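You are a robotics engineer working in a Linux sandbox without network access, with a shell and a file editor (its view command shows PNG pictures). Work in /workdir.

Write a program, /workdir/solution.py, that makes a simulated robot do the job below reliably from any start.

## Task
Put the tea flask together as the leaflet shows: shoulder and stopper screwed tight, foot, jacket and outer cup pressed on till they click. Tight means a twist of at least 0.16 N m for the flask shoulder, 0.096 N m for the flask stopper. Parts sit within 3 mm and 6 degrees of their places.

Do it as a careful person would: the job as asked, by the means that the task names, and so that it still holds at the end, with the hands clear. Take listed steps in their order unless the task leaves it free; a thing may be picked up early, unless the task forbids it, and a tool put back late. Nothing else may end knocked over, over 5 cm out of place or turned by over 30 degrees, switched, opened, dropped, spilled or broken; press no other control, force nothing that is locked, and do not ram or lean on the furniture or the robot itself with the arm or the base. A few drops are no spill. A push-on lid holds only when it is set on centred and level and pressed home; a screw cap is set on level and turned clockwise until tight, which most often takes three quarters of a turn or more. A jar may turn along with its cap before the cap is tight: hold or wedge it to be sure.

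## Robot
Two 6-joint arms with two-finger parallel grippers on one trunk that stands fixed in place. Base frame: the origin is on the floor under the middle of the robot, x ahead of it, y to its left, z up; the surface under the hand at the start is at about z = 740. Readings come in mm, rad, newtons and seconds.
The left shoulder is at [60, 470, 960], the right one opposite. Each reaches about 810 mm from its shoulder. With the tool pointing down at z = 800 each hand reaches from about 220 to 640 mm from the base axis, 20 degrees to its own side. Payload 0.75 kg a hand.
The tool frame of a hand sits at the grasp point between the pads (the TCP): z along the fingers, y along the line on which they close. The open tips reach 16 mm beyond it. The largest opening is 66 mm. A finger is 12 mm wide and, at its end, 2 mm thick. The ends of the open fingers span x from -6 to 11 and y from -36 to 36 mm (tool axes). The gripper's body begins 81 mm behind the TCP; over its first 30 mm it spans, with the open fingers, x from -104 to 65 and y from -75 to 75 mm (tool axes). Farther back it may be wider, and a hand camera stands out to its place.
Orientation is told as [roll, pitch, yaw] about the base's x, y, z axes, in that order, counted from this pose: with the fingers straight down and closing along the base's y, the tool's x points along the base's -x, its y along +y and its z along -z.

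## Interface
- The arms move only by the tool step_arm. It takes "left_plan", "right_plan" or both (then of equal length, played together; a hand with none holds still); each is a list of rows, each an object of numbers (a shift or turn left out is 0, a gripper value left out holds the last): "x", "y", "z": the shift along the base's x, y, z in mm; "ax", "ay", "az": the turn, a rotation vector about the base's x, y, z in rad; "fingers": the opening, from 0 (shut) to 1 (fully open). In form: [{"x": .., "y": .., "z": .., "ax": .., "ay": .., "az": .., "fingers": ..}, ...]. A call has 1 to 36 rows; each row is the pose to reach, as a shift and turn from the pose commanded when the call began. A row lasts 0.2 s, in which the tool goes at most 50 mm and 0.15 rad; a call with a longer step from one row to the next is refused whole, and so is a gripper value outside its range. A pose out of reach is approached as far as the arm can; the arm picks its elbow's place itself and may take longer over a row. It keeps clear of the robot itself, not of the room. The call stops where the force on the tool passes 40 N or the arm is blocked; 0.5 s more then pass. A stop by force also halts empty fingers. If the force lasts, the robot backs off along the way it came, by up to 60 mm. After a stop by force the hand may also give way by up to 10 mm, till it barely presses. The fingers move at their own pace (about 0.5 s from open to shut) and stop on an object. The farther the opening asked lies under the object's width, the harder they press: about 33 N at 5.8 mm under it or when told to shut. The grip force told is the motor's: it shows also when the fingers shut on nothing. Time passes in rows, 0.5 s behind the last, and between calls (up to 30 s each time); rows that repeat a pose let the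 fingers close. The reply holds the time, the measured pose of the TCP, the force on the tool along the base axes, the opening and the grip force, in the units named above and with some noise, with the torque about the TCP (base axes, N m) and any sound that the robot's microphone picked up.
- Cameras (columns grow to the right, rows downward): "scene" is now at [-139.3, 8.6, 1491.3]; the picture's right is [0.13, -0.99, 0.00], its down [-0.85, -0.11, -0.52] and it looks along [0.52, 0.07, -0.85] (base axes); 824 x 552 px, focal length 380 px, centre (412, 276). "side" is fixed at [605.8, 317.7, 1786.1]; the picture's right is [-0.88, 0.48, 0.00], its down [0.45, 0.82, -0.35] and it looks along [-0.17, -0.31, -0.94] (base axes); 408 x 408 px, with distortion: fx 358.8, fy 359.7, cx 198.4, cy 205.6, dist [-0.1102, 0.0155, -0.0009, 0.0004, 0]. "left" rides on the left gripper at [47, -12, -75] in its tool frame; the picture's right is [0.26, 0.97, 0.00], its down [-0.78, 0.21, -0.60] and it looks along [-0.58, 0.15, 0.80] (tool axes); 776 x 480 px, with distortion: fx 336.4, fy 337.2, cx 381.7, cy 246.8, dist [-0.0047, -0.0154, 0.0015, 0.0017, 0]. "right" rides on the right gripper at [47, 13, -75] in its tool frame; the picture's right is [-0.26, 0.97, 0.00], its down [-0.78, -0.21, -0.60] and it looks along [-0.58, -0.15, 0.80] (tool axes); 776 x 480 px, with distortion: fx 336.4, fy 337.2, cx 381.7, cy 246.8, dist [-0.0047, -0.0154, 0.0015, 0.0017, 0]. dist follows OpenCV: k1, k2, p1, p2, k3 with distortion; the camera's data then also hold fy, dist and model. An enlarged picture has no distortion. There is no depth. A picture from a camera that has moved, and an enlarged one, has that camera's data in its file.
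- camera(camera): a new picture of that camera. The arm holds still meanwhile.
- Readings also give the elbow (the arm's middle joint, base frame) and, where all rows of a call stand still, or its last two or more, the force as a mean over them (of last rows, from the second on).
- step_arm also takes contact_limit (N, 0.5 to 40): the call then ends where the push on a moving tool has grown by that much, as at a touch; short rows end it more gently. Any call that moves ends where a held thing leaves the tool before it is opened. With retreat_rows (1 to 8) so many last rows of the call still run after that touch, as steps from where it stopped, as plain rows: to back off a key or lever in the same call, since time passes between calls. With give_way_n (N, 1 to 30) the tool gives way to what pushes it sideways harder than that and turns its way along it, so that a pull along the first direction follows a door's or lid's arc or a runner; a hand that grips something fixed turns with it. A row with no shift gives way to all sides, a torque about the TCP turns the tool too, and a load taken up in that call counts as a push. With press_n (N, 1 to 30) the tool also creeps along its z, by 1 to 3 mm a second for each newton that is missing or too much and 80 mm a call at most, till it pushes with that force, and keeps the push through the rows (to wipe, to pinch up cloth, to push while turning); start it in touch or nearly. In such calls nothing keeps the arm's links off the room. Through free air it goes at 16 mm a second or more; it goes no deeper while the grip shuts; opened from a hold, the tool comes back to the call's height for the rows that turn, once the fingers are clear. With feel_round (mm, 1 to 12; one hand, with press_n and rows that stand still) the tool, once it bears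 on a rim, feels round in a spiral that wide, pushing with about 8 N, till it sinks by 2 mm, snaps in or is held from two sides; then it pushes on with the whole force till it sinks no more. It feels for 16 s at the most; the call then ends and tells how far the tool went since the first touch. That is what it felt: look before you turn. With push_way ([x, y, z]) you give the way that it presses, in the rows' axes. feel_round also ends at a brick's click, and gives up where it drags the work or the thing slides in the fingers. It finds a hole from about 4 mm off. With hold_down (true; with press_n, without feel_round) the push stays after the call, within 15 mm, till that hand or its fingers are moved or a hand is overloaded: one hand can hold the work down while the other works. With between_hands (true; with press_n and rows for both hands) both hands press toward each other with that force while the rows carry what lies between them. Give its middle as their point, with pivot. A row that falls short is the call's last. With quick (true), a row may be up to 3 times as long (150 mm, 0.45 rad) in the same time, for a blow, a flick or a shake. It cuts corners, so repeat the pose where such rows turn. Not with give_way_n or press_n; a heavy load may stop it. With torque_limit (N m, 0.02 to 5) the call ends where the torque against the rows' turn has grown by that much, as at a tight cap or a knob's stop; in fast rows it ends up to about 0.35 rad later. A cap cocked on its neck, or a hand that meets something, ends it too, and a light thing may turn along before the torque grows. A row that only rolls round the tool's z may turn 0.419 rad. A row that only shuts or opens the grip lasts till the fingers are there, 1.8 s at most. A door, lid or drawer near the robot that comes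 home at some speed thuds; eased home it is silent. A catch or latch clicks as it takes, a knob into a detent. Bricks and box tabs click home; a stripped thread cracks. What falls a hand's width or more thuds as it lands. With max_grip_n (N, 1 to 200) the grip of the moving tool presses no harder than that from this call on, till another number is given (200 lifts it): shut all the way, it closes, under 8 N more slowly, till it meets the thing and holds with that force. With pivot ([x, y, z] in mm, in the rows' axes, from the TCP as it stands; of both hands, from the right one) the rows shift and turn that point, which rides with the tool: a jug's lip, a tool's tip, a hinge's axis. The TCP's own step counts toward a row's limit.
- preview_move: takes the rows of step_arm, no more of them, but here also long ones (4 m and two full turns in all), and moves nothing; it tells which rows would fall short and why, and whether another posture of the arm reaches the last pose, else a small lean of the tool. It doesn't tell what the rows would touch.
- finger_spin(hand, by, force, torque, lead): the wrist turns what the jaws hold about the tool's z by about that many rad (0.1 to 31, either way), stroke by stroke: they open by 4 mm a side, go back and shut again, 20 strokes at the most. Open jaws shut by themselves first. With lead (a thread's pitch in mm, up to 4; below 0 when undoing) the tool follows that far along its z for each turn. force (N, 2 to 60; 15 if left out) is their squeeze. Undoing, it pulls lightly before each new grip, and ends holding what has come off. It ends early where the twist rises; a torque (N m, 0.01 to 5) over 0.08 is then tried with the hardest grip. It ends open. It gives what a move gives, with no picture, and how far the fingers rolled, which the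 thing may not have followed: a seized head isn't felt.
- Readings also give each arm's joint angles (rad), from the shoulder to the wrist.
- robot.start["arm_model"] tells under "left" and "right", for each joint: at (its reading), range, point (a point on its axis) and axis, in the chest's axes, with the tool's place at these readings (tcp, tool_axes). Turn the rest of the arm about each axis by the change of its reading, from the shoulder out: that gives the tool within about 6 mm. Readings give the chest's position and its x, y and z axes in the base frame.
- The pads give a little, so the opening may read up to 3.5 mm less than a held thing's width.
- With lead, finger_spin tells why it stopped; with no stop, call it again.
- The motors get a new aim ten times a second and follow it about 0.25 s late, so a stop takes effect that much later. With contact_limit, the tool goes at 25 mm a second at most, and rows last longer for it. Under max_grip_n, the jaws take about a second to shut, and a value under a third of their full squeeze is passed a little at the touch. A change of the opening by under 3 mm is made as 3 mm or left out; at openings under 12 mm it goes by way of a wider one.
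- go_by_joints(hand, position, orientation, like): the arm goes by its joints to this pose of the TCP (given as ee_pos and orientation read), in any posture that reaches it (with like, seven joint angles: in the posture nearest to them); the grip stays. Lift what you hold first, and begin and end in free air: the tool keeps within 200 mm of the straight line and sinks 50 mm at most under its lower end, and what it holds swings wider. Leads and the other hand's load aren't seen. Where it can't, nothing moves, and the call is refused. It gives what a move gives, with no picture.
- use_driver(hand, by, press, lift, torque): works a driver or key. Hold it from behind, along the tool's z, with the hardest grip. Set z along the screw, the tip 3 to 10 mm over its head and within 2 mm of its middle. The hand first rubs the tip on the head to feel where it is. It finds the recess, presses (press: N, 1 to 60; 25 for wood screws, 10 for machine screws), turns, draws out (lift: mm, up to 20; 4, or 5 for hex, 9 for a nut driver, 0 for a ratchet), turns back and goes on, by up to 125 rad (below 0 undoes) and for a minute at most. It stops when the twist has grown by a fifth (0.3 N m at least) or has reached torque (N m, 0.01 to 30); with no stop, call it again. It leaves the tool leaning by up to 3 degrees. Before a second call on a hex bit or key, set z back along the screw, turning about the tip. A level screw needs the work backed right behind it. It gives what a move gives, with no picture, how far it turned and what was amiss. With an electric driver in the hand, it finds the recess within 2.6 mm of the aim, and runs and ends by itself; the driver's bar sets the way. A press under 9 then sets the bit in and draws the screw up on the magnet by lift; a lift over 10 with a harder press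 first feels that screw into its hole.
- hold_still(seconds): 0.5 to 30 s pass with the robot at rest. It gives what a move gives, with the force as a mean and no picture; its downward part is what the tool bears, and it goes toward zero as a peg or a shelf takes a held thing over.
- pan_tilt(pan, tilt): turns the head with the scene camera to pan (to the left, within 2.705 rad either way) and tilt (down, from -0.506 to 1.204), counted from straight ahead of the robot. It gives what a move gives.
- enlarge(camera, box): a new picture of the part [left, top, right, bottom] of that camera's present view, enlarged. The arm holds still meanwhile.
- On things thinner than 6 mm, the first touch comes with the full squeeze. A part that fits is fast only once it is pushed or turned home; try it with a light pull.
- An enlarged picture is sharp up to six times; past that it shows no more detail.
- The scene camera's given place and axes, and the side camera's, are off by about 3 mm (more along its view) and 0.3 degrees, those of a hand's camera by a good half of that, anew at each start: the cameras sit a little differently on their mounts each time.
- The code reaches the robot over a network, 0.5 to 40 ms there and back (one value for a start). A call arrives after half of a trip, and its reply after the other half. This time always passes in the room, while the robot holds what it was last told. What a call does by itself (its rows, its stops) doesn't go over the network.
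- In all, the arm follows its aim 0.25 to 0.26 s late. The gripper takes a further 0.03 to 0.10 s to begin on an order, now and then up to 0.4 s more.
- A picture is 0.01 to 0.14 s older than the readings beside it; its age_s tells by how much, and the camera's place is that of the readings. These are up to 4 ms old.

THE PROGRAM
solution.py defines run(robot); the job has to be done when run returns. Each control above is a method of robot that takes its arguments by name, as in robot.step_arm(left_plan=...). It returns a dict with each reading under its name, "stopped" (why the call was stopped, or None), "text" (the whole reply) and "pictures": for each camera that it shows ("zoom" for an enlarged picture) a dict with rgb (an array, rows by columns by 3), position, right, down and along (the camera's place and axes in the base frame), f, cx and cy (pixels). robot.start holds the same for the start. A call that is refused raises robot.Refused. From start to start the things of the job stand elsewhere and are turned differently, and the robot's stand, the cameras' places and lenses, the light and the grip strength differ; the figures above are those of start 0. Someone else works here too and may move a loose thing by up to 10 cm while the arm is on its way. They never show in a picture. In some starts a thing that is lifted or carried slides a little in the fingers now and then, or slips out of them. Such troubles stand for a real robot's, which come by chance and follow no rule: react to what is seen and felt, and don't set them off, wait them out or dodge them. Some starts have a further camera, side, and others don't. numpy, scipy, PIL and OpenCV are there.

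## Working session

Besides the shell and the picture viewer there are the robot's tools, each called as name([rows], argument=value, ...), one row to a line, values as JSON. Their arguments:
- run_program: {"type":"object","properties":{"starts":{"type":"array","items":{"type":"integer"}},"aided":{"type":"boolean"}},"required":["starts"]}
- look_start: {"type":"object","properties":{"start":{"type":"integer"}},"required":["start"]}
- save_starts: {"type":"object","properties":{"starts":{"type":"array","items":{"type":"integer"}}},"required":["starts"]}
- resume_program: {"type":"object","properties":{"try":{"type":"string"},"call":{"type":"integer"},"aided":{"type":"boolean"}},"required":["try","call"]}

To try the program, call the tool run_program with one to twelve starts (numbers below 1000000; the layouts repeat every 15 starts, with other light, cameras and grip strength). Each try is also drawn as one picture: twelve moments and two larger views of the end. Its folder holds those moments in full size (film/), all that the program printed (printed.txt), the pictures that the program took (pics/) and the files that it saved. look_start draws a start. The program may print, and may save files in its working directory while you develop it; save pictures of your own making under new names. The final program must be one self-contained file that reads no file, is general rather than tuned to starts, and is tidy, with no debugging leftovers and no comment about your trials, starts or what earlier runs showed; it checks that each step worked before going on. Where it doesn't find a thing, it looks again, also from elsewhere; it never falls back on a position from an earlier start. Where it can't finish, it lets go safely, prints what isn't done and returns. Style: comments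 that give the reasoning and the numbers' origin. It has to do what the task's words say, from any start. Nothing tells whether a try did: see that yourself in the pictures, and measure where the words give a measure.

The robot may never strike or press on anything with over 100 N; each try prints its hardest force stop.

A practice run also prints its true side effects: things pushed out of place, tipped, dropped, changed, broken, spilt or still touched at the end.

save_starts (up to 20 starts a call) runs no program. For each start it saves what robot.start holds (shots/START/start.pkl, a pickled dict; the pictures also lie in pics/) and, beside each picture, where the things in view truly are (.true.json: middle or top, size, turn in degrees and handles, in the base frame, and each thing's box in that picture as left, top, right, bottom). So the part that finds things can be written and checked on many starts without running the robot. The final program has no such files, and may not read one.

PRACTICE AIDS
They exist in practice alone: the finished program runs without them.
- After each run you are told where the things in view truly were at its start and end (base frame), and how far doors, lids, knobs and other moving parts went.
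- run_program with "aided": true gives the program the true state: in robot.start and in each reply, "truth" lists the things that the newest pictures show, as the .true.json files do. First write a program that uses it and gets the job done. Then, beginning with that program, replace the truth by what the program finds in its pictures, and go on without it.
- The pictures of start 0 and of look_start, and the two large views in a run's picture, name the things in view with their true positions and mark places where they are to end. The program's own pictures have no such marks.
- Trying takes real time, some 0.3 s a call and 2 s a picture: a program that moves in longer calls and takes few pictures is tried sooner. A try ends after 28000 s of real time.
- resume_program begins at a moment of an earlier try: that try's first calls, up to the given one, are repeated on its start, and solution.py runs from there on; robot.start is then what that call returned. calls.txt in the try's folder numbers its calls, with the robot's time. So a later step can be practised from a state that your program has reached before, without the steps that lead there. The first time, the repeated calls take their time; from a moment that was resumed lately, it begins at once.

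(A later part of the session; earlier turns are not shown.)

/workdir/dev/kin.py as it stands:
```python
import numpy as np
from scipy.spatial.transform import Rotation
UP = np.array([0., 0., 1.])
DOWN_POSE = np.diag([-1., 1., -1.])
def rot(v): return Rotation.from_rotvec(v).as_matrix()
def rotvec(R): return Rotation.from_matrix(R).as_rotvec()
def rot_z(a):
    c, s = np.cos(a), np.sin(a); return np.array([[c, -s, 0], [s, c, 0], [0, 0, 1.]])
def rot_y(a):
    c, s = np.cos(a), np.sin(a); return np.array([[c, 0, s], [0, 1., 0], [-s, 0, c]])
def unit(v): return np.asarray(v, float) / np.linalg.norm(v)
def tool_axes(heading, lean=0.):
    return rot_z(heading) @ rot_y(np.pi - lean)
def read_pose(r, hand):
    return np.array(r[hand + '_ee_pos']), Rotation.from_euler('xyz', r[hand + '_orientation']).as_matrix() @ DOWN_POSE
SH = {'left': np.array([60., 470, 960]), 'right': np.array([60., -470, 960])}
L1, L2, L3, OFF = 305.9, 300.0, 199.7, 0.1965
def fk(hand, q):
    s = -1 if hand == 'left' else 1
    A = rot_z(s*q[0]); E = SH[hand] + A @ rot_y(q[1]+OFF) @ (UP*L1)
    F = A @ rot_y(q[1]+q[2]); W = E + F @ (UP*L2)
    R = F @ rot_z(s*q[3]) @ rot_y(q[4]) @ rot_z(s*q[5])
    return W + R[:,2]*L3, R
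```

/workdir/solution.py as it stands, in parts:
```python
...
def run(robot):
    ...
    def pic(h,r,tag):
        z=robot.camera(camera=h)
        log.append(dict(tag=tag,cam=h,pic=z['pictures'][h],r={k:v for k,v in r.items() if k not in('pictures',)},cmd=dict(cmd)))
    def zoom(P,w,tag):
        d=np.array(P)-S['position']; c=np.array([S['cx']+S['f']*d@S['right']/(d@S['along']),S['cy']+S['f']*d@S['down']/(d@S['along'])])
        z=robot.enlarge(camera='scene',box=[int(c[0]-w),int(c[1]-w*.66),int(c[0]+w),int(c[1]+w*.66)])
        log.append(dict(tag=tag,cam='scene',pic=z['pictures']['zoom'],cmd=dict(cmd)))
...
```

```bash
cd /workdir; d=$(ls -d runs/* | tail -1); sed 's/  */ /g' $d/printed.txt | awk 'NR<=38 || (NR>62)' | cut -c1-130; tail -1 $d/calls.txt
```

```text
 left [ 340. 640. 1020.] err [-2.2 -2. 5.7] [-1.03 -0.29 0.23] F [-5.4, -2.1, -2.8] 
 right [ 320. -540. 1020.] err [ 1. 1.9 -2.4] [1.03 0.92 0.11] F [0.4, 0.4, -3.3] 
 left [500. 180. 900.] err [-0.8 4.2 3.1] [-0.9 0.61 0.29] F [-7.5, 5.6, -1.2] 
 left [500. 180. 840.] err [1.1 2.1 8.3] [-1.19 0.19 0.28] F [1.1, -0.8, 3.4] 
 left [500. 180. 840.] err [ -5. 2.5 -13.1] [ 0.45 2.19 -0.39] F [6.8, -3.6, -1.7] 
 left [500. 180. 840.] err [-2.1 3.3 3.5] [-0.96 0.52 -0. ] F [-7.4, 5.6, 0.2] 
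 left [480. 180. 850.] err [ -3.1 3.2 -14.5] [1.15 1.11 0.05] F [4.3, -3.1, -3.3] 
 left [480. 180. 850.] err [-4.6 2.3 -6.3] [0.19 2.69 0.06] F [-2.7, 1.3, -1.7] 
 left [480. 180. 850.] err [-2.6 3.2 -0.5] [0.89 2.62 0.65] F [-6.0, 3.6, -1.0] 
 left [480. 180. 850.] err [ -4.1 2. -11.5] [-0.15 1.91 -0.1 ] F [6.9, -5.4, -0.9] 
 left [600. 130. 830.] err [-4.2 0.1 3.1] [-0.59 0.54 -0.61] F [-2.7, 1.9, 2.2] 
 left [380. 100. 900.] err [ -0.8 5.3 -15.6] [ 0.91 1.89 -0.04] F [1.9, -0.3, -3.4] 
 left [ 380. 100. 1000.] err [ 1.2 1.4 -16.5] [ 1.09 2.04 -0.04] F [-1.0, 0.7, -3.7] 
 left [450. 150. 850.] err [-0.4 -0.8 8.4] [-1.2 0.27 -0.41] F [1.0, -1.1, 1.9] 
step left [451.5 150. 850. ] err [-1.7 0.3 6.4] [-0.89 0.37 -0.17] F [-3.1, 2.6, 1.2] 
step left [453. 150. 850.] err [-3.1 0.5 4.5] [-0.73 0.47 -0.12] F [-6.8, 4.3, 0.3] 
step left [454.5 150. 850. ] err [-3.9 0.3 4.4] [-0.73 0.47 -0.12] F [-6.8, 5.7, -0.9] 
step left [456. 150. 850.] err [-3.7 0.4 4. ] [-0.77 0.5 -0. ] F [-6.9, 5.6, -1.3] 
step left [457.5 150. 850. ] err [-3.3 0.4 3.5] [-0.77 0.5 -0. ] F [-7.2, 6.1, -0.4] 
step left [459. 150. 850.] err [-3.2 0.3 4. ] [-0.77 0.5 -0. ] F [-7.5, 4.7, 0.4] 
step left [457.5 150. 850. ] err [-1.6 0.3 4. ] [-0.77 0.5 -0. ] F [-2.3, 0.5, 1.6] 
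step left [456. 150. 850.] err [-0.3 0.5 3.8] [-0.7 0.59 -0. ] F [3.8, -2.6, 1.2] 
step left [454.5 150. 850. ] err [-0.2 1.5 1.6] [-0.59 0.72 0. ] F [4.0, -2.9, 1.8] 
step left [453. 150. 850.] err [ 0.1 2.3 -0.6] [-0.37 0.98 0. ] F [4.9, -3.5, 1.2] 
step left [451.5 150. 850. ] err [ 0.2 2.3 -1.8] [-0.3 1.07 0.01] F [5.1, -3.6, 0.4] 
step left [450. 150. 850.] err [-0.6 2.3 -3.7] [-0.11 1.29 0.01] F [5.8, -3.7, 0.2] 
step left [448.5 150. 850. ] err [-1.5 3.2 -6.7] [0.07 1.51 0.01] F [5.5, -5.3, 0.2] 
step left [447. 150. 850.] err [-1.8 3.5 -8.5] [0.22 1.69 0.01] F [6.7, -5.3, -0.4] 
step left [445.5 150. 850. ] err [-2. 3.3 -9.6] [0.33 1.82 0.01] F [6.8, -6.2, 0.4] 
step left [444. 150. 850.] err [ -1.6 4.2 -11.9] [0.49 1.91 0.01] F [7.5, -5.9, -1.4] 
step left [442.5 150. 850. ] err [ -2.6 4.2 -13.7] [0.59 2.12 0.02] F [8.1, -5.9, -1.6] 
step left [441. 150. 850.] err [ -2.8 3.3 -13.2] [0.59 2.12 0.02] F [8.7, -7.3, -1.8] 
step left [442.5 150. 850. ] err [ -4.3 3.3 -13.1] [0.59 2.12 0.02] F [5.6, -4.3, -2.3] 
step left [444. 150. 850.] err [ -5.8 3.3 -13.1] [0.59 2.12 0.02] F [4.5, -2.4, -2.1] 
step left [445.5 150. 850. ] err [ -7.1 3.7 -13.2] [0.59 2.12 0.02] F [-3.0, 1.3, -2.9] 
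step left [447. 150. 850.] err [ -6.1 2.6 -10.9] [0.33 1.82 0.01] F [-2.9, 1.6, -3.2] 
step left [448.5 150. 850. ] err [-5.9 2.5 -9.1] [0.18 1.64 0.01] F [-4.1, 2.7, -0.9] 
step left [450. 150. 850.] err [-5.5 2.5 -6.9] [0.07 1.51 0.01] F [-4.7, 3.1, -1.3] 
step left [450. 150. 851.5] err [-3.2 0.4 -4.5] [-0.18 1.2 0.01] F [4.1, -3.2, 0.4] 
step left [450. 150. 853.] err [-3.2 0.4 -5.9] [-0.18 1.2 0.01] F [2.4, -1.8, -0.9] 
step left [450. 150. 854.5] err [-3.7 0.9 -7.4] [-0.04 1.38 0.01] F [-0.5, -1.3, -1.4] 
step left [450. 150. 856.] err [-4.4 1.9 -8.9] [0.07 1.51 0.01] F [-0.7, 1.2, -2.1] 
step left [450. 150. 857.5] err [ -4.7 2.1 -10.5] [0.22 1.69 0.01] F [-0.3, -0.1, -2.3] 
step left [450. 150. 859.] err [ -5.1 2.4 -11.9] [0.33 1.82 0.01] F [-0.3, 0.9, -2.4] 
step left [450. 150. 857.5] err [ -5.1 2.4 -10.4] [0.33 1.82 0.01] F [0.3, 0.0, -2.3] 
step left [450. 150. 856.] err [-5.1 2.4 -9. ] [0.33 1.82 0.01] F [1.0, -0.8, -2.3] 
step left [450. 150. 854.5] err [-4.9 2.2 -7.5] [0.26 1.73 0.01] F [1.9, -1.5, -0.4] 
step left [450. 150. 853.] err [-4.3 1.7 -6. ] [0.15 1.6 0.01] F [3.6, -3.2, -0.8] 
step left [450. 150. 851.5] err [-3.5 1.3 -4.4] [0. 1.42 0.01] F [3.5, -2.5, 0.6] 
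step left [450. 150. 850.] err [-3.2 1. -2.9] [-0.11 1.29 0.01] F [3.0, -2.8, 0.3] 
step left [450. 150. 848.5] err [-2.7 0.6 -1.9] [-0.26 1.12 0.01] F [4.2, -3.6, 0.6] 
step left [450. 150. 847.] err [-2.6 0.5 -0.8] [-0.3 1.07 0.01] F [4.1, -3.5, 0.3] 
step left [450. 150. 845.5] err [-2.2 0.1 0.7] [-0.37 0.98 0. ] F [3.9, -3.4, 0.9] 
step left [450. 150. 844.] err [-2.4 0. 0.9] [-0.43 0.74 0. ] F [2.5, -3.7, 1.3] 
step left [450. 150. 842.5] err [-2.2 -0.2 2.1] [-0.5 0.65 0. ] F [3.3, -3.2, 1.9] 
step left [450. 150. 841.] err [-1.9 -0.4 3.6] [-0.54 0.6 0. ] F [1.8, -3.2, 0.6] 
step left [450. 150. 842.5] err [-1.5 -0.1 2.1] [-0.54 0.6 0. ] F [3.5, -2.1, 1.0] 
step left [450. 150. 844.] err [-1.5 -0.1 0.6] [-0.54 0.6 0. ] F [2.3, -1.8, -0.1] 
step left [450. 150. 845.5] err [-1.9 0.2 -0.9] [-0.5 0.65 0. ] F [-0.6, -0.8, -0.6] 
step left [450. 150. 847.] err [-2.5 0.9 -2.2] [-0.36 0.82 0. ] F [0.6, -0.3, -0.9] 
step left [450. 150. 848.5] err [-2.9 1.2 -3.7] [-0.3 1.07 0.01] F [-0.3, -0.4, -1.2] 
step left [450. 150. 850.] err [-3.7 1.9 -5.5] [-0.11 1.29 0.01] F [-1.2, 0.2, -1.2] 
 left [ 340. 640. 1020.] err [-2.1 -2.9 5.5] [-1.2 -0.4 -0. ] F [-3.6, -2.6, -1.8] 
 right [ 420. -150. 900.] err [-0.2 -3.4 1.4] [ 0.76 0.34 -0.28] F [-6.0, -4.2, -0.8] 
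 right [ 420. -150. 850.] err [ 0.7 -1.5 5.2] [ 0.87 0.21 -0.23] F [-0.4, 0.3, 1.4] 
 right [ 460. -130. 850.] err [ -4.7 -1.9 -13.9] [-0.82 2.08 0.26] F [5.5, 4.6, -2.1] 
 right [ 400. -100. 850.] err [-0.6 -2.4 1.4] [ 0.53 1.28 -0.57] F [-4.7, -4.7, 0.0] 
 right [ 400. -100. 850.] err [-0.3 -2.2 -2.2] [-0.43 -0.41 -0.12] F [-2.2, -3.5, 0.6] 
 right [560. -70. 830.] err [-4.5 -1.5 -1.7] [0.1 0.84 0.4 ] F [-5.0, -3.9, 2.2] 
167 129.3 s enlarge
```

```bash
cd /workdir; cat >> dev/kin.py <<'EOF'
def wrap(a): return (np.asarray(a) + np.pi) % (2*np.pi) - np.pi
def ik(hand, p, R, near=None):
    s = -1 if hand == 'left' else 1
    w = p - R[:,2]*L3 - SH[hand]; d = np.linalg.norm(w)
    if d > L1+L2-1e-6: return None
    az = np.arctan2(w[1], w[0]); el = np.arctan2(np.hypot(w[0], w[1]), w[2])
    a = np.arccos((L1*L1+d*d-L2*L2)/(2*L1*d)); b = np.arccos((L2*L2+d*d-L1*L1)/(2*L2*d))
    q2 = el - a - OFF; q3 = el + b - q2
    M = (rot_z(az) @ rot_y(q2+q3)).T @ R
    out = []
    for g in (1, -1):
        q5 = g*np.arccos(np.clip(M[2,2], -1, 1))
        q4 = np.arctan2(g*M[1,2], g*M[0,2]); q6 = np.arctan2(g*M[2,1], -g*M[2,0])
        out.append(np.array([s*az, q2, q3, s*q4, q5, s*q6]))
    return min(out, key=lambda q: abs(q[3]) if near is None else np.abs(q-near).sum())
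EOF
python3 -c "
import sys,re; sys.path.insert(0,'dev')
from kin import *
np.set_printoptions(precision=2,suppress=True,linewidth=200,sign=' ',floatmode='fixed')
L=open('runs/004_start0/printed.txt').read().splitlines()
hl=[(0,0),(0,0),(-.6,0),(-.6,0),(-.6,.5),(-.6,0),(.4,0),(-1.6,0),(-2.6,0),(-.6,0),(-.6,.7),(-.9,0),(-.9,0)]+[(-.7,0)]*73
last=None
for i,(l,(hd,ln)) in enumerate(zip(L,hl)):
    if 'right' in l: continue
    a=[np.array(x.replace(',',' ').split(),float) for x in re.findall(r'\[(.*?)\]',l)]
    R=tool_axes(hd,ln); qc=ik('left',a[0],R); q=ik('left',a[0]+a[1],rot(np.radians(a[2]))@R)
    if last is not None and (i<34 or i>61 and i%2): print('dq',np.degrees(qc-last),'err',np.degrees(q-qc))
    last=qc
"
```

```text
dq [ 64.65  43.75 -41.01  -0.00  -2.74  30.27] err [-0.75 -0.82  0.86  1.11 -0.02 -0.68]
dq [ 0.00  3.75  5.06  0.00 -8.81 -0.00] err [-0.67 -1.03  0.24  1.17  0.30 -0.79]
dq [ -0.22 -14.21  31.49   1.43 -45.92  -1.37] err [-0.33  1.26  0.07  2.48  0.80 -2.51]
dq [  0.22  14.21 -31.49  -1.43  45.92   1.37] err [-0.59 -1.07  1.30  1.16 -0.30 -0.99]
dq [ 1.24 -4.14  5.61 -0.00 -1.48 58.53] err [ 0.03  1.39  0.45 -0.34 -0.27  0.21]
dq [   0.00    0.00    0.00    0.00    0.00 -114.59] err [-0.45  1.11 -0.69  1.44  1.92 -0.91]
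dq [  0.00   0.00   0.00   0.00   0.00 -57.30] err [-0.43  1.11 -1.89  0.79  3.44 -0.04]
dq [  0.00   0.00   0.00  -0.00  -0.00 114.59] err [-0.40  1.06  0.44  1.29 -0.00 -0.98]
dq [ -2.98   5.98   2.90   5.27 -48.88  -7.30] err [-0.15 -0.90  1.04  3.22  0.14 -3.12]
dq [ 17.50 -13.62   0.47  -5.27  53.14   4.64] err [-0.67  1.45  0.68  0.85 -0.19 -0.98]
dq [  0.00  -3.32 -13.87  -0.00  17.19   0.00] err [-0.54  1.81  0.21  0.81  0.15 -0.60]
dq [ -9.78   9.81  12.59  -0.00 -22.40   1.68] err [-0.34 -0.98  0.05  1.19  0.39 -1.19]
dq [-0.11  0.22 -0.41  0.00  0.18 -0.11] err [-0.27 -0.97  0.45  1.00  0.25 -0.81]
dq [-0.11  0.22 -0.41  0.00  0.18 -0.11] err [-0.16 -0.94  0.78  0.93  0.06 -0.63]
dq [-0.11  0.23 -0.41  0.00  0.19 -0.11] err [-0.09 -1.03  0.97  0.93 -0.03 -0.56]
dq [-0.11  0.23 -0.42  0.00  0.19 -0.11] err [-0.13 -0.98  0.97  0.98 -0.08 -0.50]
dq [-0.11  0.23 -0.42  0.00  0.19 -0.11] err [-0.16 -0.88  0.90  0.98 -0.10 -0.52]
dq [-0.11  0.23 -0.42  0.00  0.19 -0.11] err [-0.16 -0.90  0.82  0.98 -0.01 -0.52]
dq [ 0.11 -0.23  0.42 -0.00 -0.19  0.11] err [-0.27 -0.65  0.37  0.98  0.19 -0.63]
dq [ 0.11 -0.23  0.42 -0.00 -0.19  0.11] err [-0.38 -0.38 -0.07  0.98  0.49 -0.74]
dq [ 0.11 -0.23  0.42 -0.00 -0.19  0.11] err [-0.48 -0.21  0.05  0.98  0.35 -0.84]
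dq [ 0.11 -0.23  0.41 -0.00 -0.19  0.11] err [-0.57  0.14 -0.13  0.97  0.53 -0.93]
dq [ 0.11 -0.22  0.41 -0.00 -0.18  0.11] err [-0.57  0.33 -0.22  0.97  0.54 -0.93]
dq [ 0.11 -0.22  0.41 -0.00 -0.18  0.11] err [-0.51  0.56 -0.24  0.96  0.62 -0.87]
dq [ 0.11 -0.22  0.40 -0.00 -0.18  0.11] err [-0.53  0.75  0.04  0.97  0.43 -0.90]
dq [ 0.11 -0.22  0.40 -0.00 -0.18  0.11] err [-0.54  0.97  0.01  0.97  0.47 -0.91]
dq [ 0.11 -0.22  0.40 -0.00 -0.18  0.11] err [-0.50  1.17 -0.12  0.97  0.57 -0.88]
dq [ 0.11 -0.22  0.39 -0.00 -0.18  0.11] err [-0.59  1.43 -0.11  0.90  0.47 -0.94]
dq [ 0.11 -0.22  0.39 -0.00 -0.18  0.11] err [-0.54  1.59 -0.01  0.97  0.43 -0.91]
dq [ 0.11 -0.21  0.39 -0.00 -0.17  0.11] err [-0.45  1.63 -0.17  0.97  0.56 -0.82]
dq [-0.11  0.21 -0.39  0.00  0.17 -0.11] err [-0.34  1.40  0.21  0.97  0.40 -0.71]
dq [-0.11  0.22 -0.39  0.00  0.18 -0.11] err [-0.23  1.19  0.60  0.97  0.22 -0.60]
dq [ 0.00 -0.12 -0.10 -0.00  0.21  0.00] err [-0.16  0.49  0.33  0.97 -0.01 -0.52]
dq [ 0.00 -0.12 -0.10 -0.00  0.21  0.00] err [-0.21  0.63  0.70  0.97 -0.12 -0.57]
dq [ 0.00 -0.11 -0.10 -0.00  0.22 -0.00] err [-0.20  0.97  0.71  0.96 -0.06 -0.55]
dq [ 0.00  0.11  0.10  0.00 -0.22  0.00] err [-0.20  0.75  0.52  0.96  0.36 -0.55]
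dq [ 0.00  0.12  0.10  0.00 -0.21  0.00] err [-0.20  0.53  0.29  0.96  0.52 -0.55]
dq [ 0.00  0.12  0.09  0.00 -0.21 -0.00] err [-0.21  0.26  0.14  0.97  0.54 -0.58]
dq [ 0.00  0.12  0.09  0.00 -0.21 -0.00] err [-0.22  0.05  0.09  0.98  0.51 -0.59]
dq [ 0.00  0.12  0.09  0.00 -0.21  0.00] err [-0.14 -0.23  0.23  0.87  0.30 -0.49]
dq [ 0.00  0.12  0.08  0.00 -0.21  0.00] err [-0.14 -0.45  0.07  0.87  0.50 -0.49]
dq [ 0.00 -0.12 -0.09 -0.00  0.21  0.00] err [-0.20 -0.17  0.20  0.87  0.10 -0.54]
dq [ 0.00 -0.12 -0.09 -0.00  0.21  0.00] err [-0.22 -0.03  0.51  0.87 -0.07 -0.56]
dq [ 0.00 -0.12 -0.09 -0.00  0.21 -0.00] err [-0.26  0.29  0.62  0.97  0.02 -0.63]
```

```bash
cd /workdir; cat > dev/mont.py <<'EOF'
import numpy as np, cv2
from PIL import Image
def bright(a,g=0.7):
    return np.clip((a/255.)**g*270,0,255).astype('uint8')
def mont(ims,cols,out,scale=1.0,labels=None):
    ims=[cv2.resize(np.ascontiguousarray(i),None,fx=scale,fy=scale,interpolation=cv2.INTER_AREA) if scale!=1 else i for i in ims]
    h=max(i.shape[0] for i in ims); w=max(i.shape[1] for i in ims)
    W=np.zeros((h*((len(ims)+cols-1)//cols),w*cols,3),'uint8')
    for k,i in enumerate(ims):
        y,x=(k//cols)*h,(k%cols)*w; W[y:y+i.shape[0],x:x+i.shape[1]]=i
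        if labels: cv2.putText(W,str(labels[k]),(x+3,y+14),0,.45,(255,255,0),1)
    Image.fromarray(W).save('/workdir/pics/'+out+'.png')
EOF
python3 -c "
import sys; sys.path.insert(0,'dev')
from mont import *
import pickle
t,log=pickle.load(open('runs/004_start0/log.pkl','rb'))
P=[l for l in log if l['tag']=='pose']; H=[l for l in log if l['tag']=='hand']
mont([bright(P[i]['pic']['rgb']) for i in (1,8)]+[bright(H[i]['pic']['rgb'],.5) for i in (1,5,6,8)],2,'a')
"
```

```text
(no output)
```

View /workdir/pics/a.png

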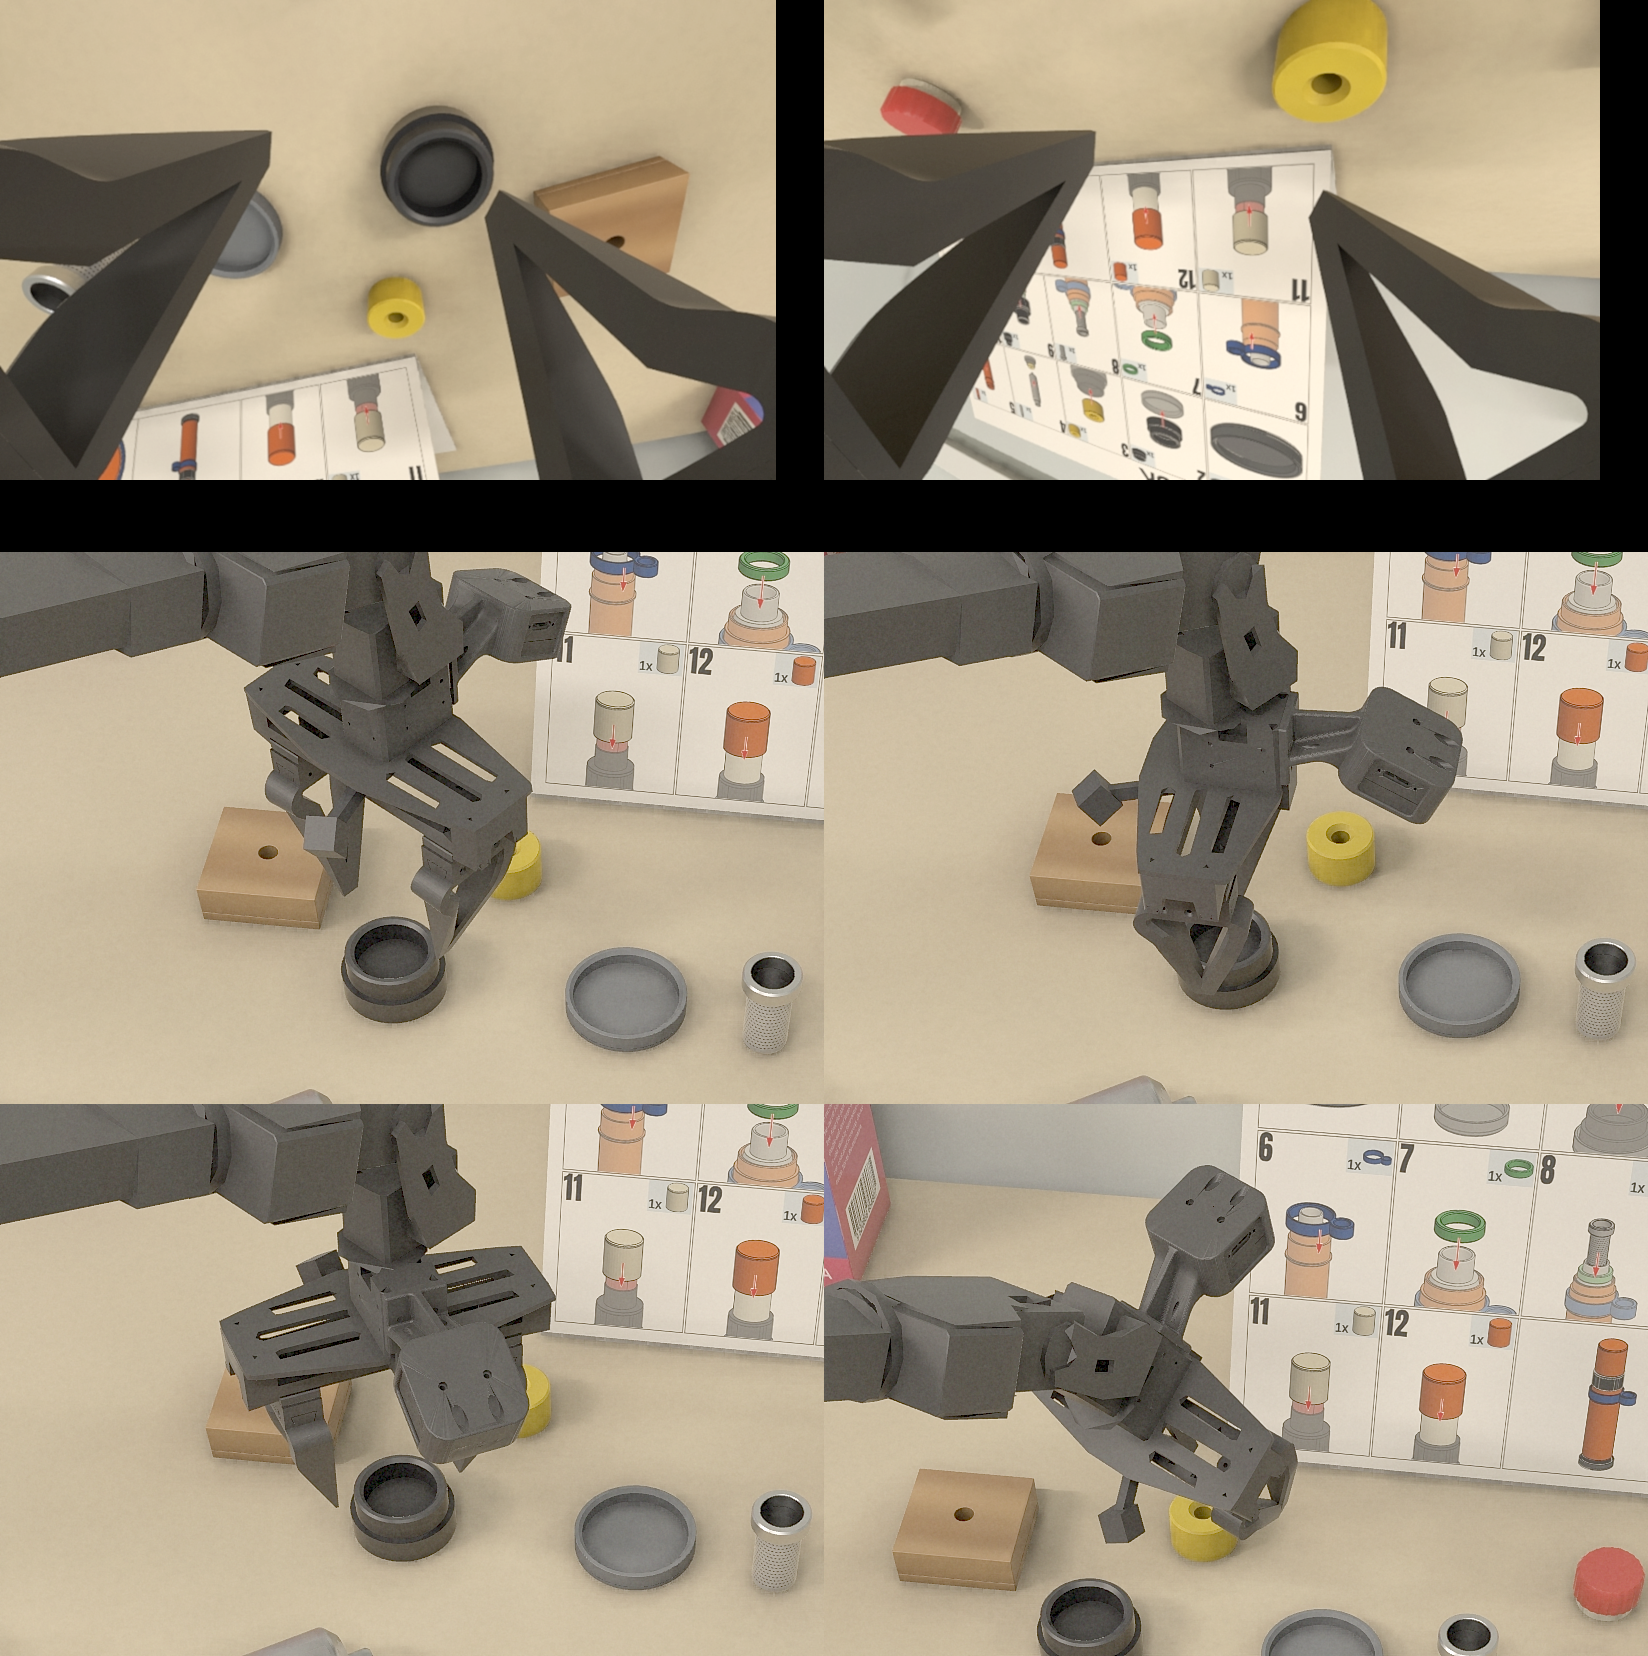

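```bash
cd /workdir/dev; cat > fit0.py <<'EOF'
import numpy as np, cv2
from kin import *
class Node:
    """pose with Gaussian prior"""
    def __init__(s, p, R=None, sp=0., sr=0.):
        s.p=np.array(p,float); s.R=np.eye(3) if R is None else np.array(R,float)
        s.p0,s.R0=s.p.copy(),s.R.copy()
        s.sig=np.r_[np.broadcast_to(sp,3),np.broadcast_to(sr,3)].astype(float)
class View:
    def __init__(s,pic,sp=0.,sr=0.):
        img=pic['rgb']; s.f,s.c=float(pic['f']),np.array([pic['cx'],pic['cy']],float)
        if pic.get('dist') is not None:
            K=np.array([[s.f,0,s.c[0]],[0,pic['fy'],s.c[1]],[0,0,1]]); K2=K.copy(); K2[1,1]=s.f
            img=cv2.undistort(img,K,np.array(pic['dist'],float),None,K2)
        s.rgb=img
        R=np.array([pic['right'],pic['down'],pic['along']],float).T
        U,_,V=np.linalg.svd(R)
        s.node=Node(pic['position'],U@V,sp,sr)
        a=cv2.GaussianBlur(img.astype('f4'),(0,0),0.8)
        s.img=np.sqrt(a+8)*20
        s.size=np.array(img.shape[1::-1])
    def project(s,X):
        C=(np.asarray(X)-s.node.p)@s.node.R
        return C[...,:2]/C[...,2:]*s.f+s.c-HALF, C
HALF=0.5
def blocked(prof,P,eye):
    """P (n,3) and eye in the body's frame: does the body hide P?"""
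    D=eye-P; L=np.linalg.norm(D,axis=1,keepdims=True); D=D/L
    a,b=prof,np.roll(prof,-1,0); keep=(a[:,0]>0)|(b[:,0]>0); a,b=a[keep],b[keep]
    dr,dz=(b-a).T; dz=np.where(abs(dz)<1e-3,1e-3,dz); k=dr/dz
    r0=a[:,0]+k*(P[:,2:]-a[:,1]); r1=k*D[:,2:]
    A=(D[:,:2]**2).sum(1)[:,None]-r1**2; B=(P[:,:2]*D[:,:2]).sum(1)[:,None]-r0*r1; C=(P[:,:2]**2).sum(1)[:,None]-r0**2
    disc=B*B-A*C; root=np.sqrt(np.maximum(disc,0)); hit=np.zeros(len(P),bool)
    for sg in (1,-1):
        t=(-B+sg*root)/A; u=(P[:,2:]+t*D[:,2:]-a[:,1])/dz
        hit|=((disc>0)&(t>1e-3)&(t<L)&(u>=0)&(u<=1)).any(1)
    return hit
def edges(prof,eye,step):
    """points, tangents, (i,j,u) on the profile"""
    prof=np.asarray(prof,float); n=len(prof); seg=np.roll(prof,-1,0)-prof
    nor=np.c_[seg[:,1],-seg[:,0]]/np.linalg.norm(seg,axis=1,keepdims=True)
    P,T,N,I=[],[],[],[]
    rho,az=np.hypot(*eye[:2]),np.arctan2(eye[1],eye[0])
    for i,(r,z) in enumerate(prof):
        if r>0:
            m=int(np.clip(2*np.pi*r/step,24,160)); ph=(np.arange(m)+.5)*2*np.pi/m; c,s=np.cos(ph),np.sin(ph)
            b=unit(nor[i]+nor[i-1])
            P.append(np.c_[r*c,r*s,np.full(m,z)]); T.append(np.c_[-s,c,0*c]); N.append(np.c_[b[0]*c,b[0]*s,np.full(m,b[1])]); I.append(np.tile([i,i,0],(m,1)))
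        nr,nz=nor[i]; L=np.linalg.norm(seg[i])
        if nr>0.2 and L>2.5:
            cs=(nr*r+nz*(z-eye[2]))/(nr*rho)
            if abs(cs)<1:
                m=int(np.clip(L/step,2,60)); u=(np.arange(m)+.5)/m; q=prof[i]+u[:,None]*seg[i]
                for sg in (1,-1):
                    ph=az+sg*np.arccos(cs); c,s=np.cos(ph),np.sin(ph)
                    P.append(np.c_[q[:,0]*c,q[:,0]*s,q[:,1]]); T.append(np.tile(np.array([seg[i,0]*c,seg[i,0]*s,seg[i,1]])/L,(m,1))); N.append(np.tile([nr*c,nr*s,nz],(m,1))); I.append(np.c_[np.full(m,i),np.full(m,(i+1)%n),u])
    P,T,N,I=map(np.concatenate,(P,T,N,I))
    ok=~blocked(prof,P+0.05*N,eye)
    return P[ok],T[ok],N[ok],I[ok]
def samples(view,prof,node,others=(),px=5):
    eye=node.R.T@(view.node.p-node.p); depth=(node.p-view.node.p)@view.node.R[:,2]
    P,T,N,I=edges(prof,eye,px*max(depth,30)/view.f)
    X=P@node.R.T+node.p; u,C=view.project(X); t=view.project(X+0.1*T@node.R.T)[0]-u
    t/=np.linalg.norm(t,axis=1,keepdims=True); n=np.c_[t[:,1],-t[:,0]]
    ok=(C[:,2]>10)&(u>4).all(1)&(u<view.size-5).all(1)
    if getattr(view,'mask',None) is not None:
        ui=np.clip(u,0,view.size-1).astype(int); ok&=view.mask[ui[:,1],ui[:,0]]==0
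    for pr,nd in others:
        ok&=~blocked(pr,(X-nd.p)@nd.R,nd.R.T@(view.node.p-nd.p))
    return X[ok],u[ok],n[ok],I[ok],P[ok]
def candidates(view,u,n,S,K=4):
    s=np.arange(-S-1,S+1.01,1.); t=np.c_[-n[:,1],n[:,0]]; prof=0
    for k in (-2,0,2):
        g=(u+k*t)[:,None,:]+s[None,:,None]*n[:,None,:]
        prof=prof+cv2.remap(view.img,g[...,0].astype('f4'),g[...,1].astype('f4'),cv2.INTER_LINEAR,borderMode=cv2.BORDER_REPLICATE)/3
    d=np.linalg.norm(prof[:,2:]-prof[:,:-2],axis=2)/2
    a,b,c=d[:,:-2],d[:,1:-1],d[:,2:]
    pk=np.where((b>=a)&(b>c),b,0); off=s[2:-2]+0.5*(a-c)/np.minimum(a-2*b+c,-1e-6)
    idx=np.argsort(-pk,1)[:,:K]
    return np.take_along_axis(off,idx,1),np.take_along_axis(pk,idx,1)
def grad(view,X,n):
    _,C=view.project(X)
    return (np.c_[n,-(n*C[:,:2]).sum(1)/C[:,2]]*view.f/C[:,2:])@view.node.R.T
def assign(off,st,sig,pred=0):
    e=off-np.reshape(pred,(-1,1)); w=st**2/(st**2+25)*np.exp(-0.5*(e/sig)**2); tot=w.sum(1)
    return (w*e).sum(1)/np.maximum(tot,1e-9), tot/(tot+0.15)
def fit(views,bodies,sigs=(6,4,3,2,1.5,1,1),occl=True):
    nodes=[x for x in {id(n):n for n in [b[1] for b in bodies]+[v.node for v in views]}.values() if x.sig.any()]
    ix={id(n):6*i for i,n in enumerate(nodes)}
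    for sig in sigs:
        H=np.zeros((6*len(nodes),)*2); g=np.zeros(6*len(nodes)); res=[]
        for n in nodes:
            i=ix[id(n)]; w=1/np.maximum(n.sig,1e-6)**2
            H[i:i+6,i:i+6]+=np.diag(w); g[i:i+6]-=w*np.r_[n.p-n.p0,rotvec(n.R@n.R0.T)]
        for v in views:
            for bi,(prof,nd) in enumerate(bodies):
                u0,C=v.project(nd.p)
                if C[2]<10 or (u0<-v.size*.5).any() or (u0>v.size*1.5).any(): continue
                X,u,n,I,P=samples(v,prof,nd,[b for b in bodies if occl and b[0] is not prof and np.linalg.norm(b[1].p-nd.p)<150])
                if len(X)<5: continue
                e,w=assign(*candidates(v,u,n,int(3*sig)+2),sig); G=grad(v,X,n)
                J=np.zeros((len(X),len(g)))
                for m,sg in ((nd,1),(v.node,-1)):
                    if id(m) in ix: J[:,ix[id(m)]:ix[id(m)]+6]+=sg*np.c_[G,np.cross(X-m.p,G)]
                W=w/(2*sig)**2
                H+=J.T@(J*W[:,None]); g+=J.T@(W*e); res.append((v,bi,X,n,I,P,e,w,G))
        if len(nodes):
            d=np.linalg.solve(H,g)
            for n in nodes:
                i=ix[id(n)]; n.p=n.p+d[i:i+3]; n.R=rot(d[i+3:i+6])@n.R
    return res
def shift_search(view,prof,nd,S,mask=None):
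    X,u,n,I,P=samples(view,prof,nd,px=8)
    gx=cv2.Sobel(view.img,-1,1,0)/8; gy=cv2.Sobel(view.img,-1,0,1)/8
    maps=[]
    for k in range(8):
        a=k*np.pi/8; d=np.linalg.norm(gx*np.cos(a)+gy*np.sin(a),axis=2); o=np.linalg.norm(gy*np.cos(a)-gx*np.sin(a),axis=2)
        d=np.maximum(d-o,0); maps.append(np.pad(cv2.GaussianBlur(d/(d+4),(0,0),1.5),S))
    sc=np.zeros((2*S+1,)*2,'f4')
    for (x,y),k in zip(u.round().astype(int),np.round(np.arctan2(n[:,1],n[:,0])/np.pi*8).astype(int)%8):
        sc+=maps[k][y:y+2*S+1,x:x+2*S+1]
    j,i=np.unravel_index(sc.argmax(),sc.shape)
    return np.array([i-S,j-S],float),sc.max()/max(len(u),1)
def draw(view,bodies,k=1):
    from mont import bright
    im=cv2.resize(bright(view.rgb),None,fx=k,fy=k,interpolation=cv2.INTER_CUBIC)
    for prof,nd in bodies:
        X,u,n,I,P=samples(view,prof,nd,[b for b in bodies if b[0] is not prof])
        for x,y in ((u+.5)*k-.5).round().astype(int): im[y,x]=(255,0,255) ; im[y,x+1]=(0,255,255)
    return im
EOF
cat > prof0.py <<'EOF'
import numpy as np
PROF={k:np.array(v,float) for k,v in {
'flask boot':[(0,0),(33.7,0),(34.5,.8),(34.5,12.2),(33.7,13),(31,13),(30,12),(30,3),(0,3)],
'flask foot':[(0,0),(28.7,0),(29.5,.8),(29.5,16),(26.3,16),(26.3,28.5),(24.8,30),(22,30),(20.8,28.8),(20.8,16),(0,16)],
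'liner cushion':[(0,0),(19,0),(19.8,.8),(19.8,23.2),(19,24),(8.5,24),(5.3,20.5),(5.3,3),(0,3)],
'neck gasket':[(17.2,0),(21.7,0),(22.5,.8),(22.5,9.2),(21.7,10),(17.2,10)],
'tea strainer':[(0,0),(11.5,0),(12.8,1.5),(12.8,46),(16.4,46),(16.4,53),(15.4,54),(11.8,54),(11.8,2),(0,2)],
'inner cup':[(22,0),(24.5,0),(24.5,45.5),(23,47),(0,47),(0,44),(22,44)],
'outer cup':[(26,0),(28.5,0),(28.5,50.5),(27,52),(0,52),(0,49),(26,49)],
'flask shoulder':[(26.5,0),(29.7,0),(29.7,30),(20.5,30),(20.5,53),(19.5,54),(17.5,54),(16.5,53),(16.5,26),(26.5,26)],
'flask stopper':[(0,0),(14.5,0),(15.8,1.3),(15.8,10),(19.3,10),(19.3,25),(18.3,26),(0,26)],
'carry loop':[(30,0),(33.2,0),(34,.8),(34,15.2),(33.2,16),(31,16),(30,15)],
'flask jacket':[(27,0),(29.3,0),(29.3,118),(32.5,119),(32.5,121),(29.3,122),(29.3,146),(26,146),(26,158),(24.5,158),(24.5,144),(27,144)],
'steel liner':[(0,0),(4.5,0),(4.5,13),(17,13),(23.3,19),(23.3,143),(20,150),(16.5,150),(16.5,170),(14,170),(14,25),(0,25)],
}.items()}
EOF
cat > t1.py <<'EOF'
from fit0 import *; from prof0 import *; from mont import *
import pickle
np.set_printoptions(precision=2,suppress=True,linewidth=200)
truth,log=pickle.load(open('../runs/004_start0/log.pkl','rb'))
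ims=[];N={}
for t in truth:
    nm=t['name']
    if nm not in PROF: continue
    v=View([l for l in log if l['tag']==nm][0]['pic']); prof=PROF[nm]; c=np.array(t['centre']); y=np.radians(t['yaw'])
    if t['tilt']:
        ax=np.array([np.sin(y),-np.cos(y),0]) if 0 else None
        best=None
        for k in range(4):
            R=rot_z(y+k*np.pi/2)@rot_y(np.radians(t['tilt'])); nd=Node(c-R[:,2]*prof[:,1].max()/2,R,[10,10,1],[.05,.05,.05])
            s,q=shift_search(v,prof,nd,30)
            if best is None or q>best[0]: best=(q,k,nd)
        nd=best[2]; print('k',best[1])
    else:
        if 'loop' in nm: c=c-15*np.array([np.cos(y),np.sin(y),0])
        nd=Node([c[0],c[1],740],None,[10,10,0],0)
    s,q=shift_search(v,prof,nd,40)
    G=grad(v,np.array([nd.p]*2),np.eye(2)); nd.p[:2]+=np.linalg.solve(G[:,:2],s)
    res=fit([v],[(prof,nd)]); N[nm]=nd
    print(nm,s,round(q,2),nd.p-nd.p0,res[0][7].mean().round(2))
    im=draw(v,[(prof,nd)],2); u=(v.project(nd.p+nd.R[:,2]*prof[:,1].max()/2)[0]*2).astype(int)
    ims.append(im[u[1]-230:u[1]+230,u[0]-230:u[0]+230] if not t['tilt'] else im[u[1]-230:u[1]+230,u[0]-500:u[0]+500])
pickle.dump(N,open('N0.pkl','wb'))
a=[i for i in ims if i.shape[1]<500]; b=[cv2.resize(i,(920,460)) for i in ims if i.shape[1]>500]
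mont([np.hstack(a[i:i+2]) for i in range(0,10,2)]+b,2,'a',0.9)
EOF
python3 t1.py
```

```text
flask boot [-17.   7.] 0.48 [-4.06  5.98  0.  ] 0.6
liner cushion [-19.   6.] 0.61 [-4.15  7.    0.  ] 0.78
k 3
steel liner [-19.  11.] 0.5 [-4.2   5.92 -1.58] 0.73
carry loop [-15.   3.] 0.61 [-1.89  5.33  0.  ] 0.73
neck gasket [-15.   6.] 0.63 [-3.09  4.85  0.  ] 0.77
tea strainer [-16.   5.] 0.53 [-2.95  5.46 -0.  ] 0.79
inner cup [-16.   4.] 0.51 [-2.41  5.68 -0.  ] 0.77
flask foot [-19.   7.] 0.56 [-4.2  6.4  0. ] 0.75
k 2
flask jacket [-19.  12.] 0.57 [-6.38  4.73  0.71] 0.72
flask shoulder [-15.   9.] 0.47 [-3.76  4.52  0.  ] 0.64
flask stopper [-17.   6.] 0.52 [-3.84  6.42  0.  ] 0.71
outer cup [-23.  12.] 0.59 [-6.29  6.12  0.  ] 0.8
```

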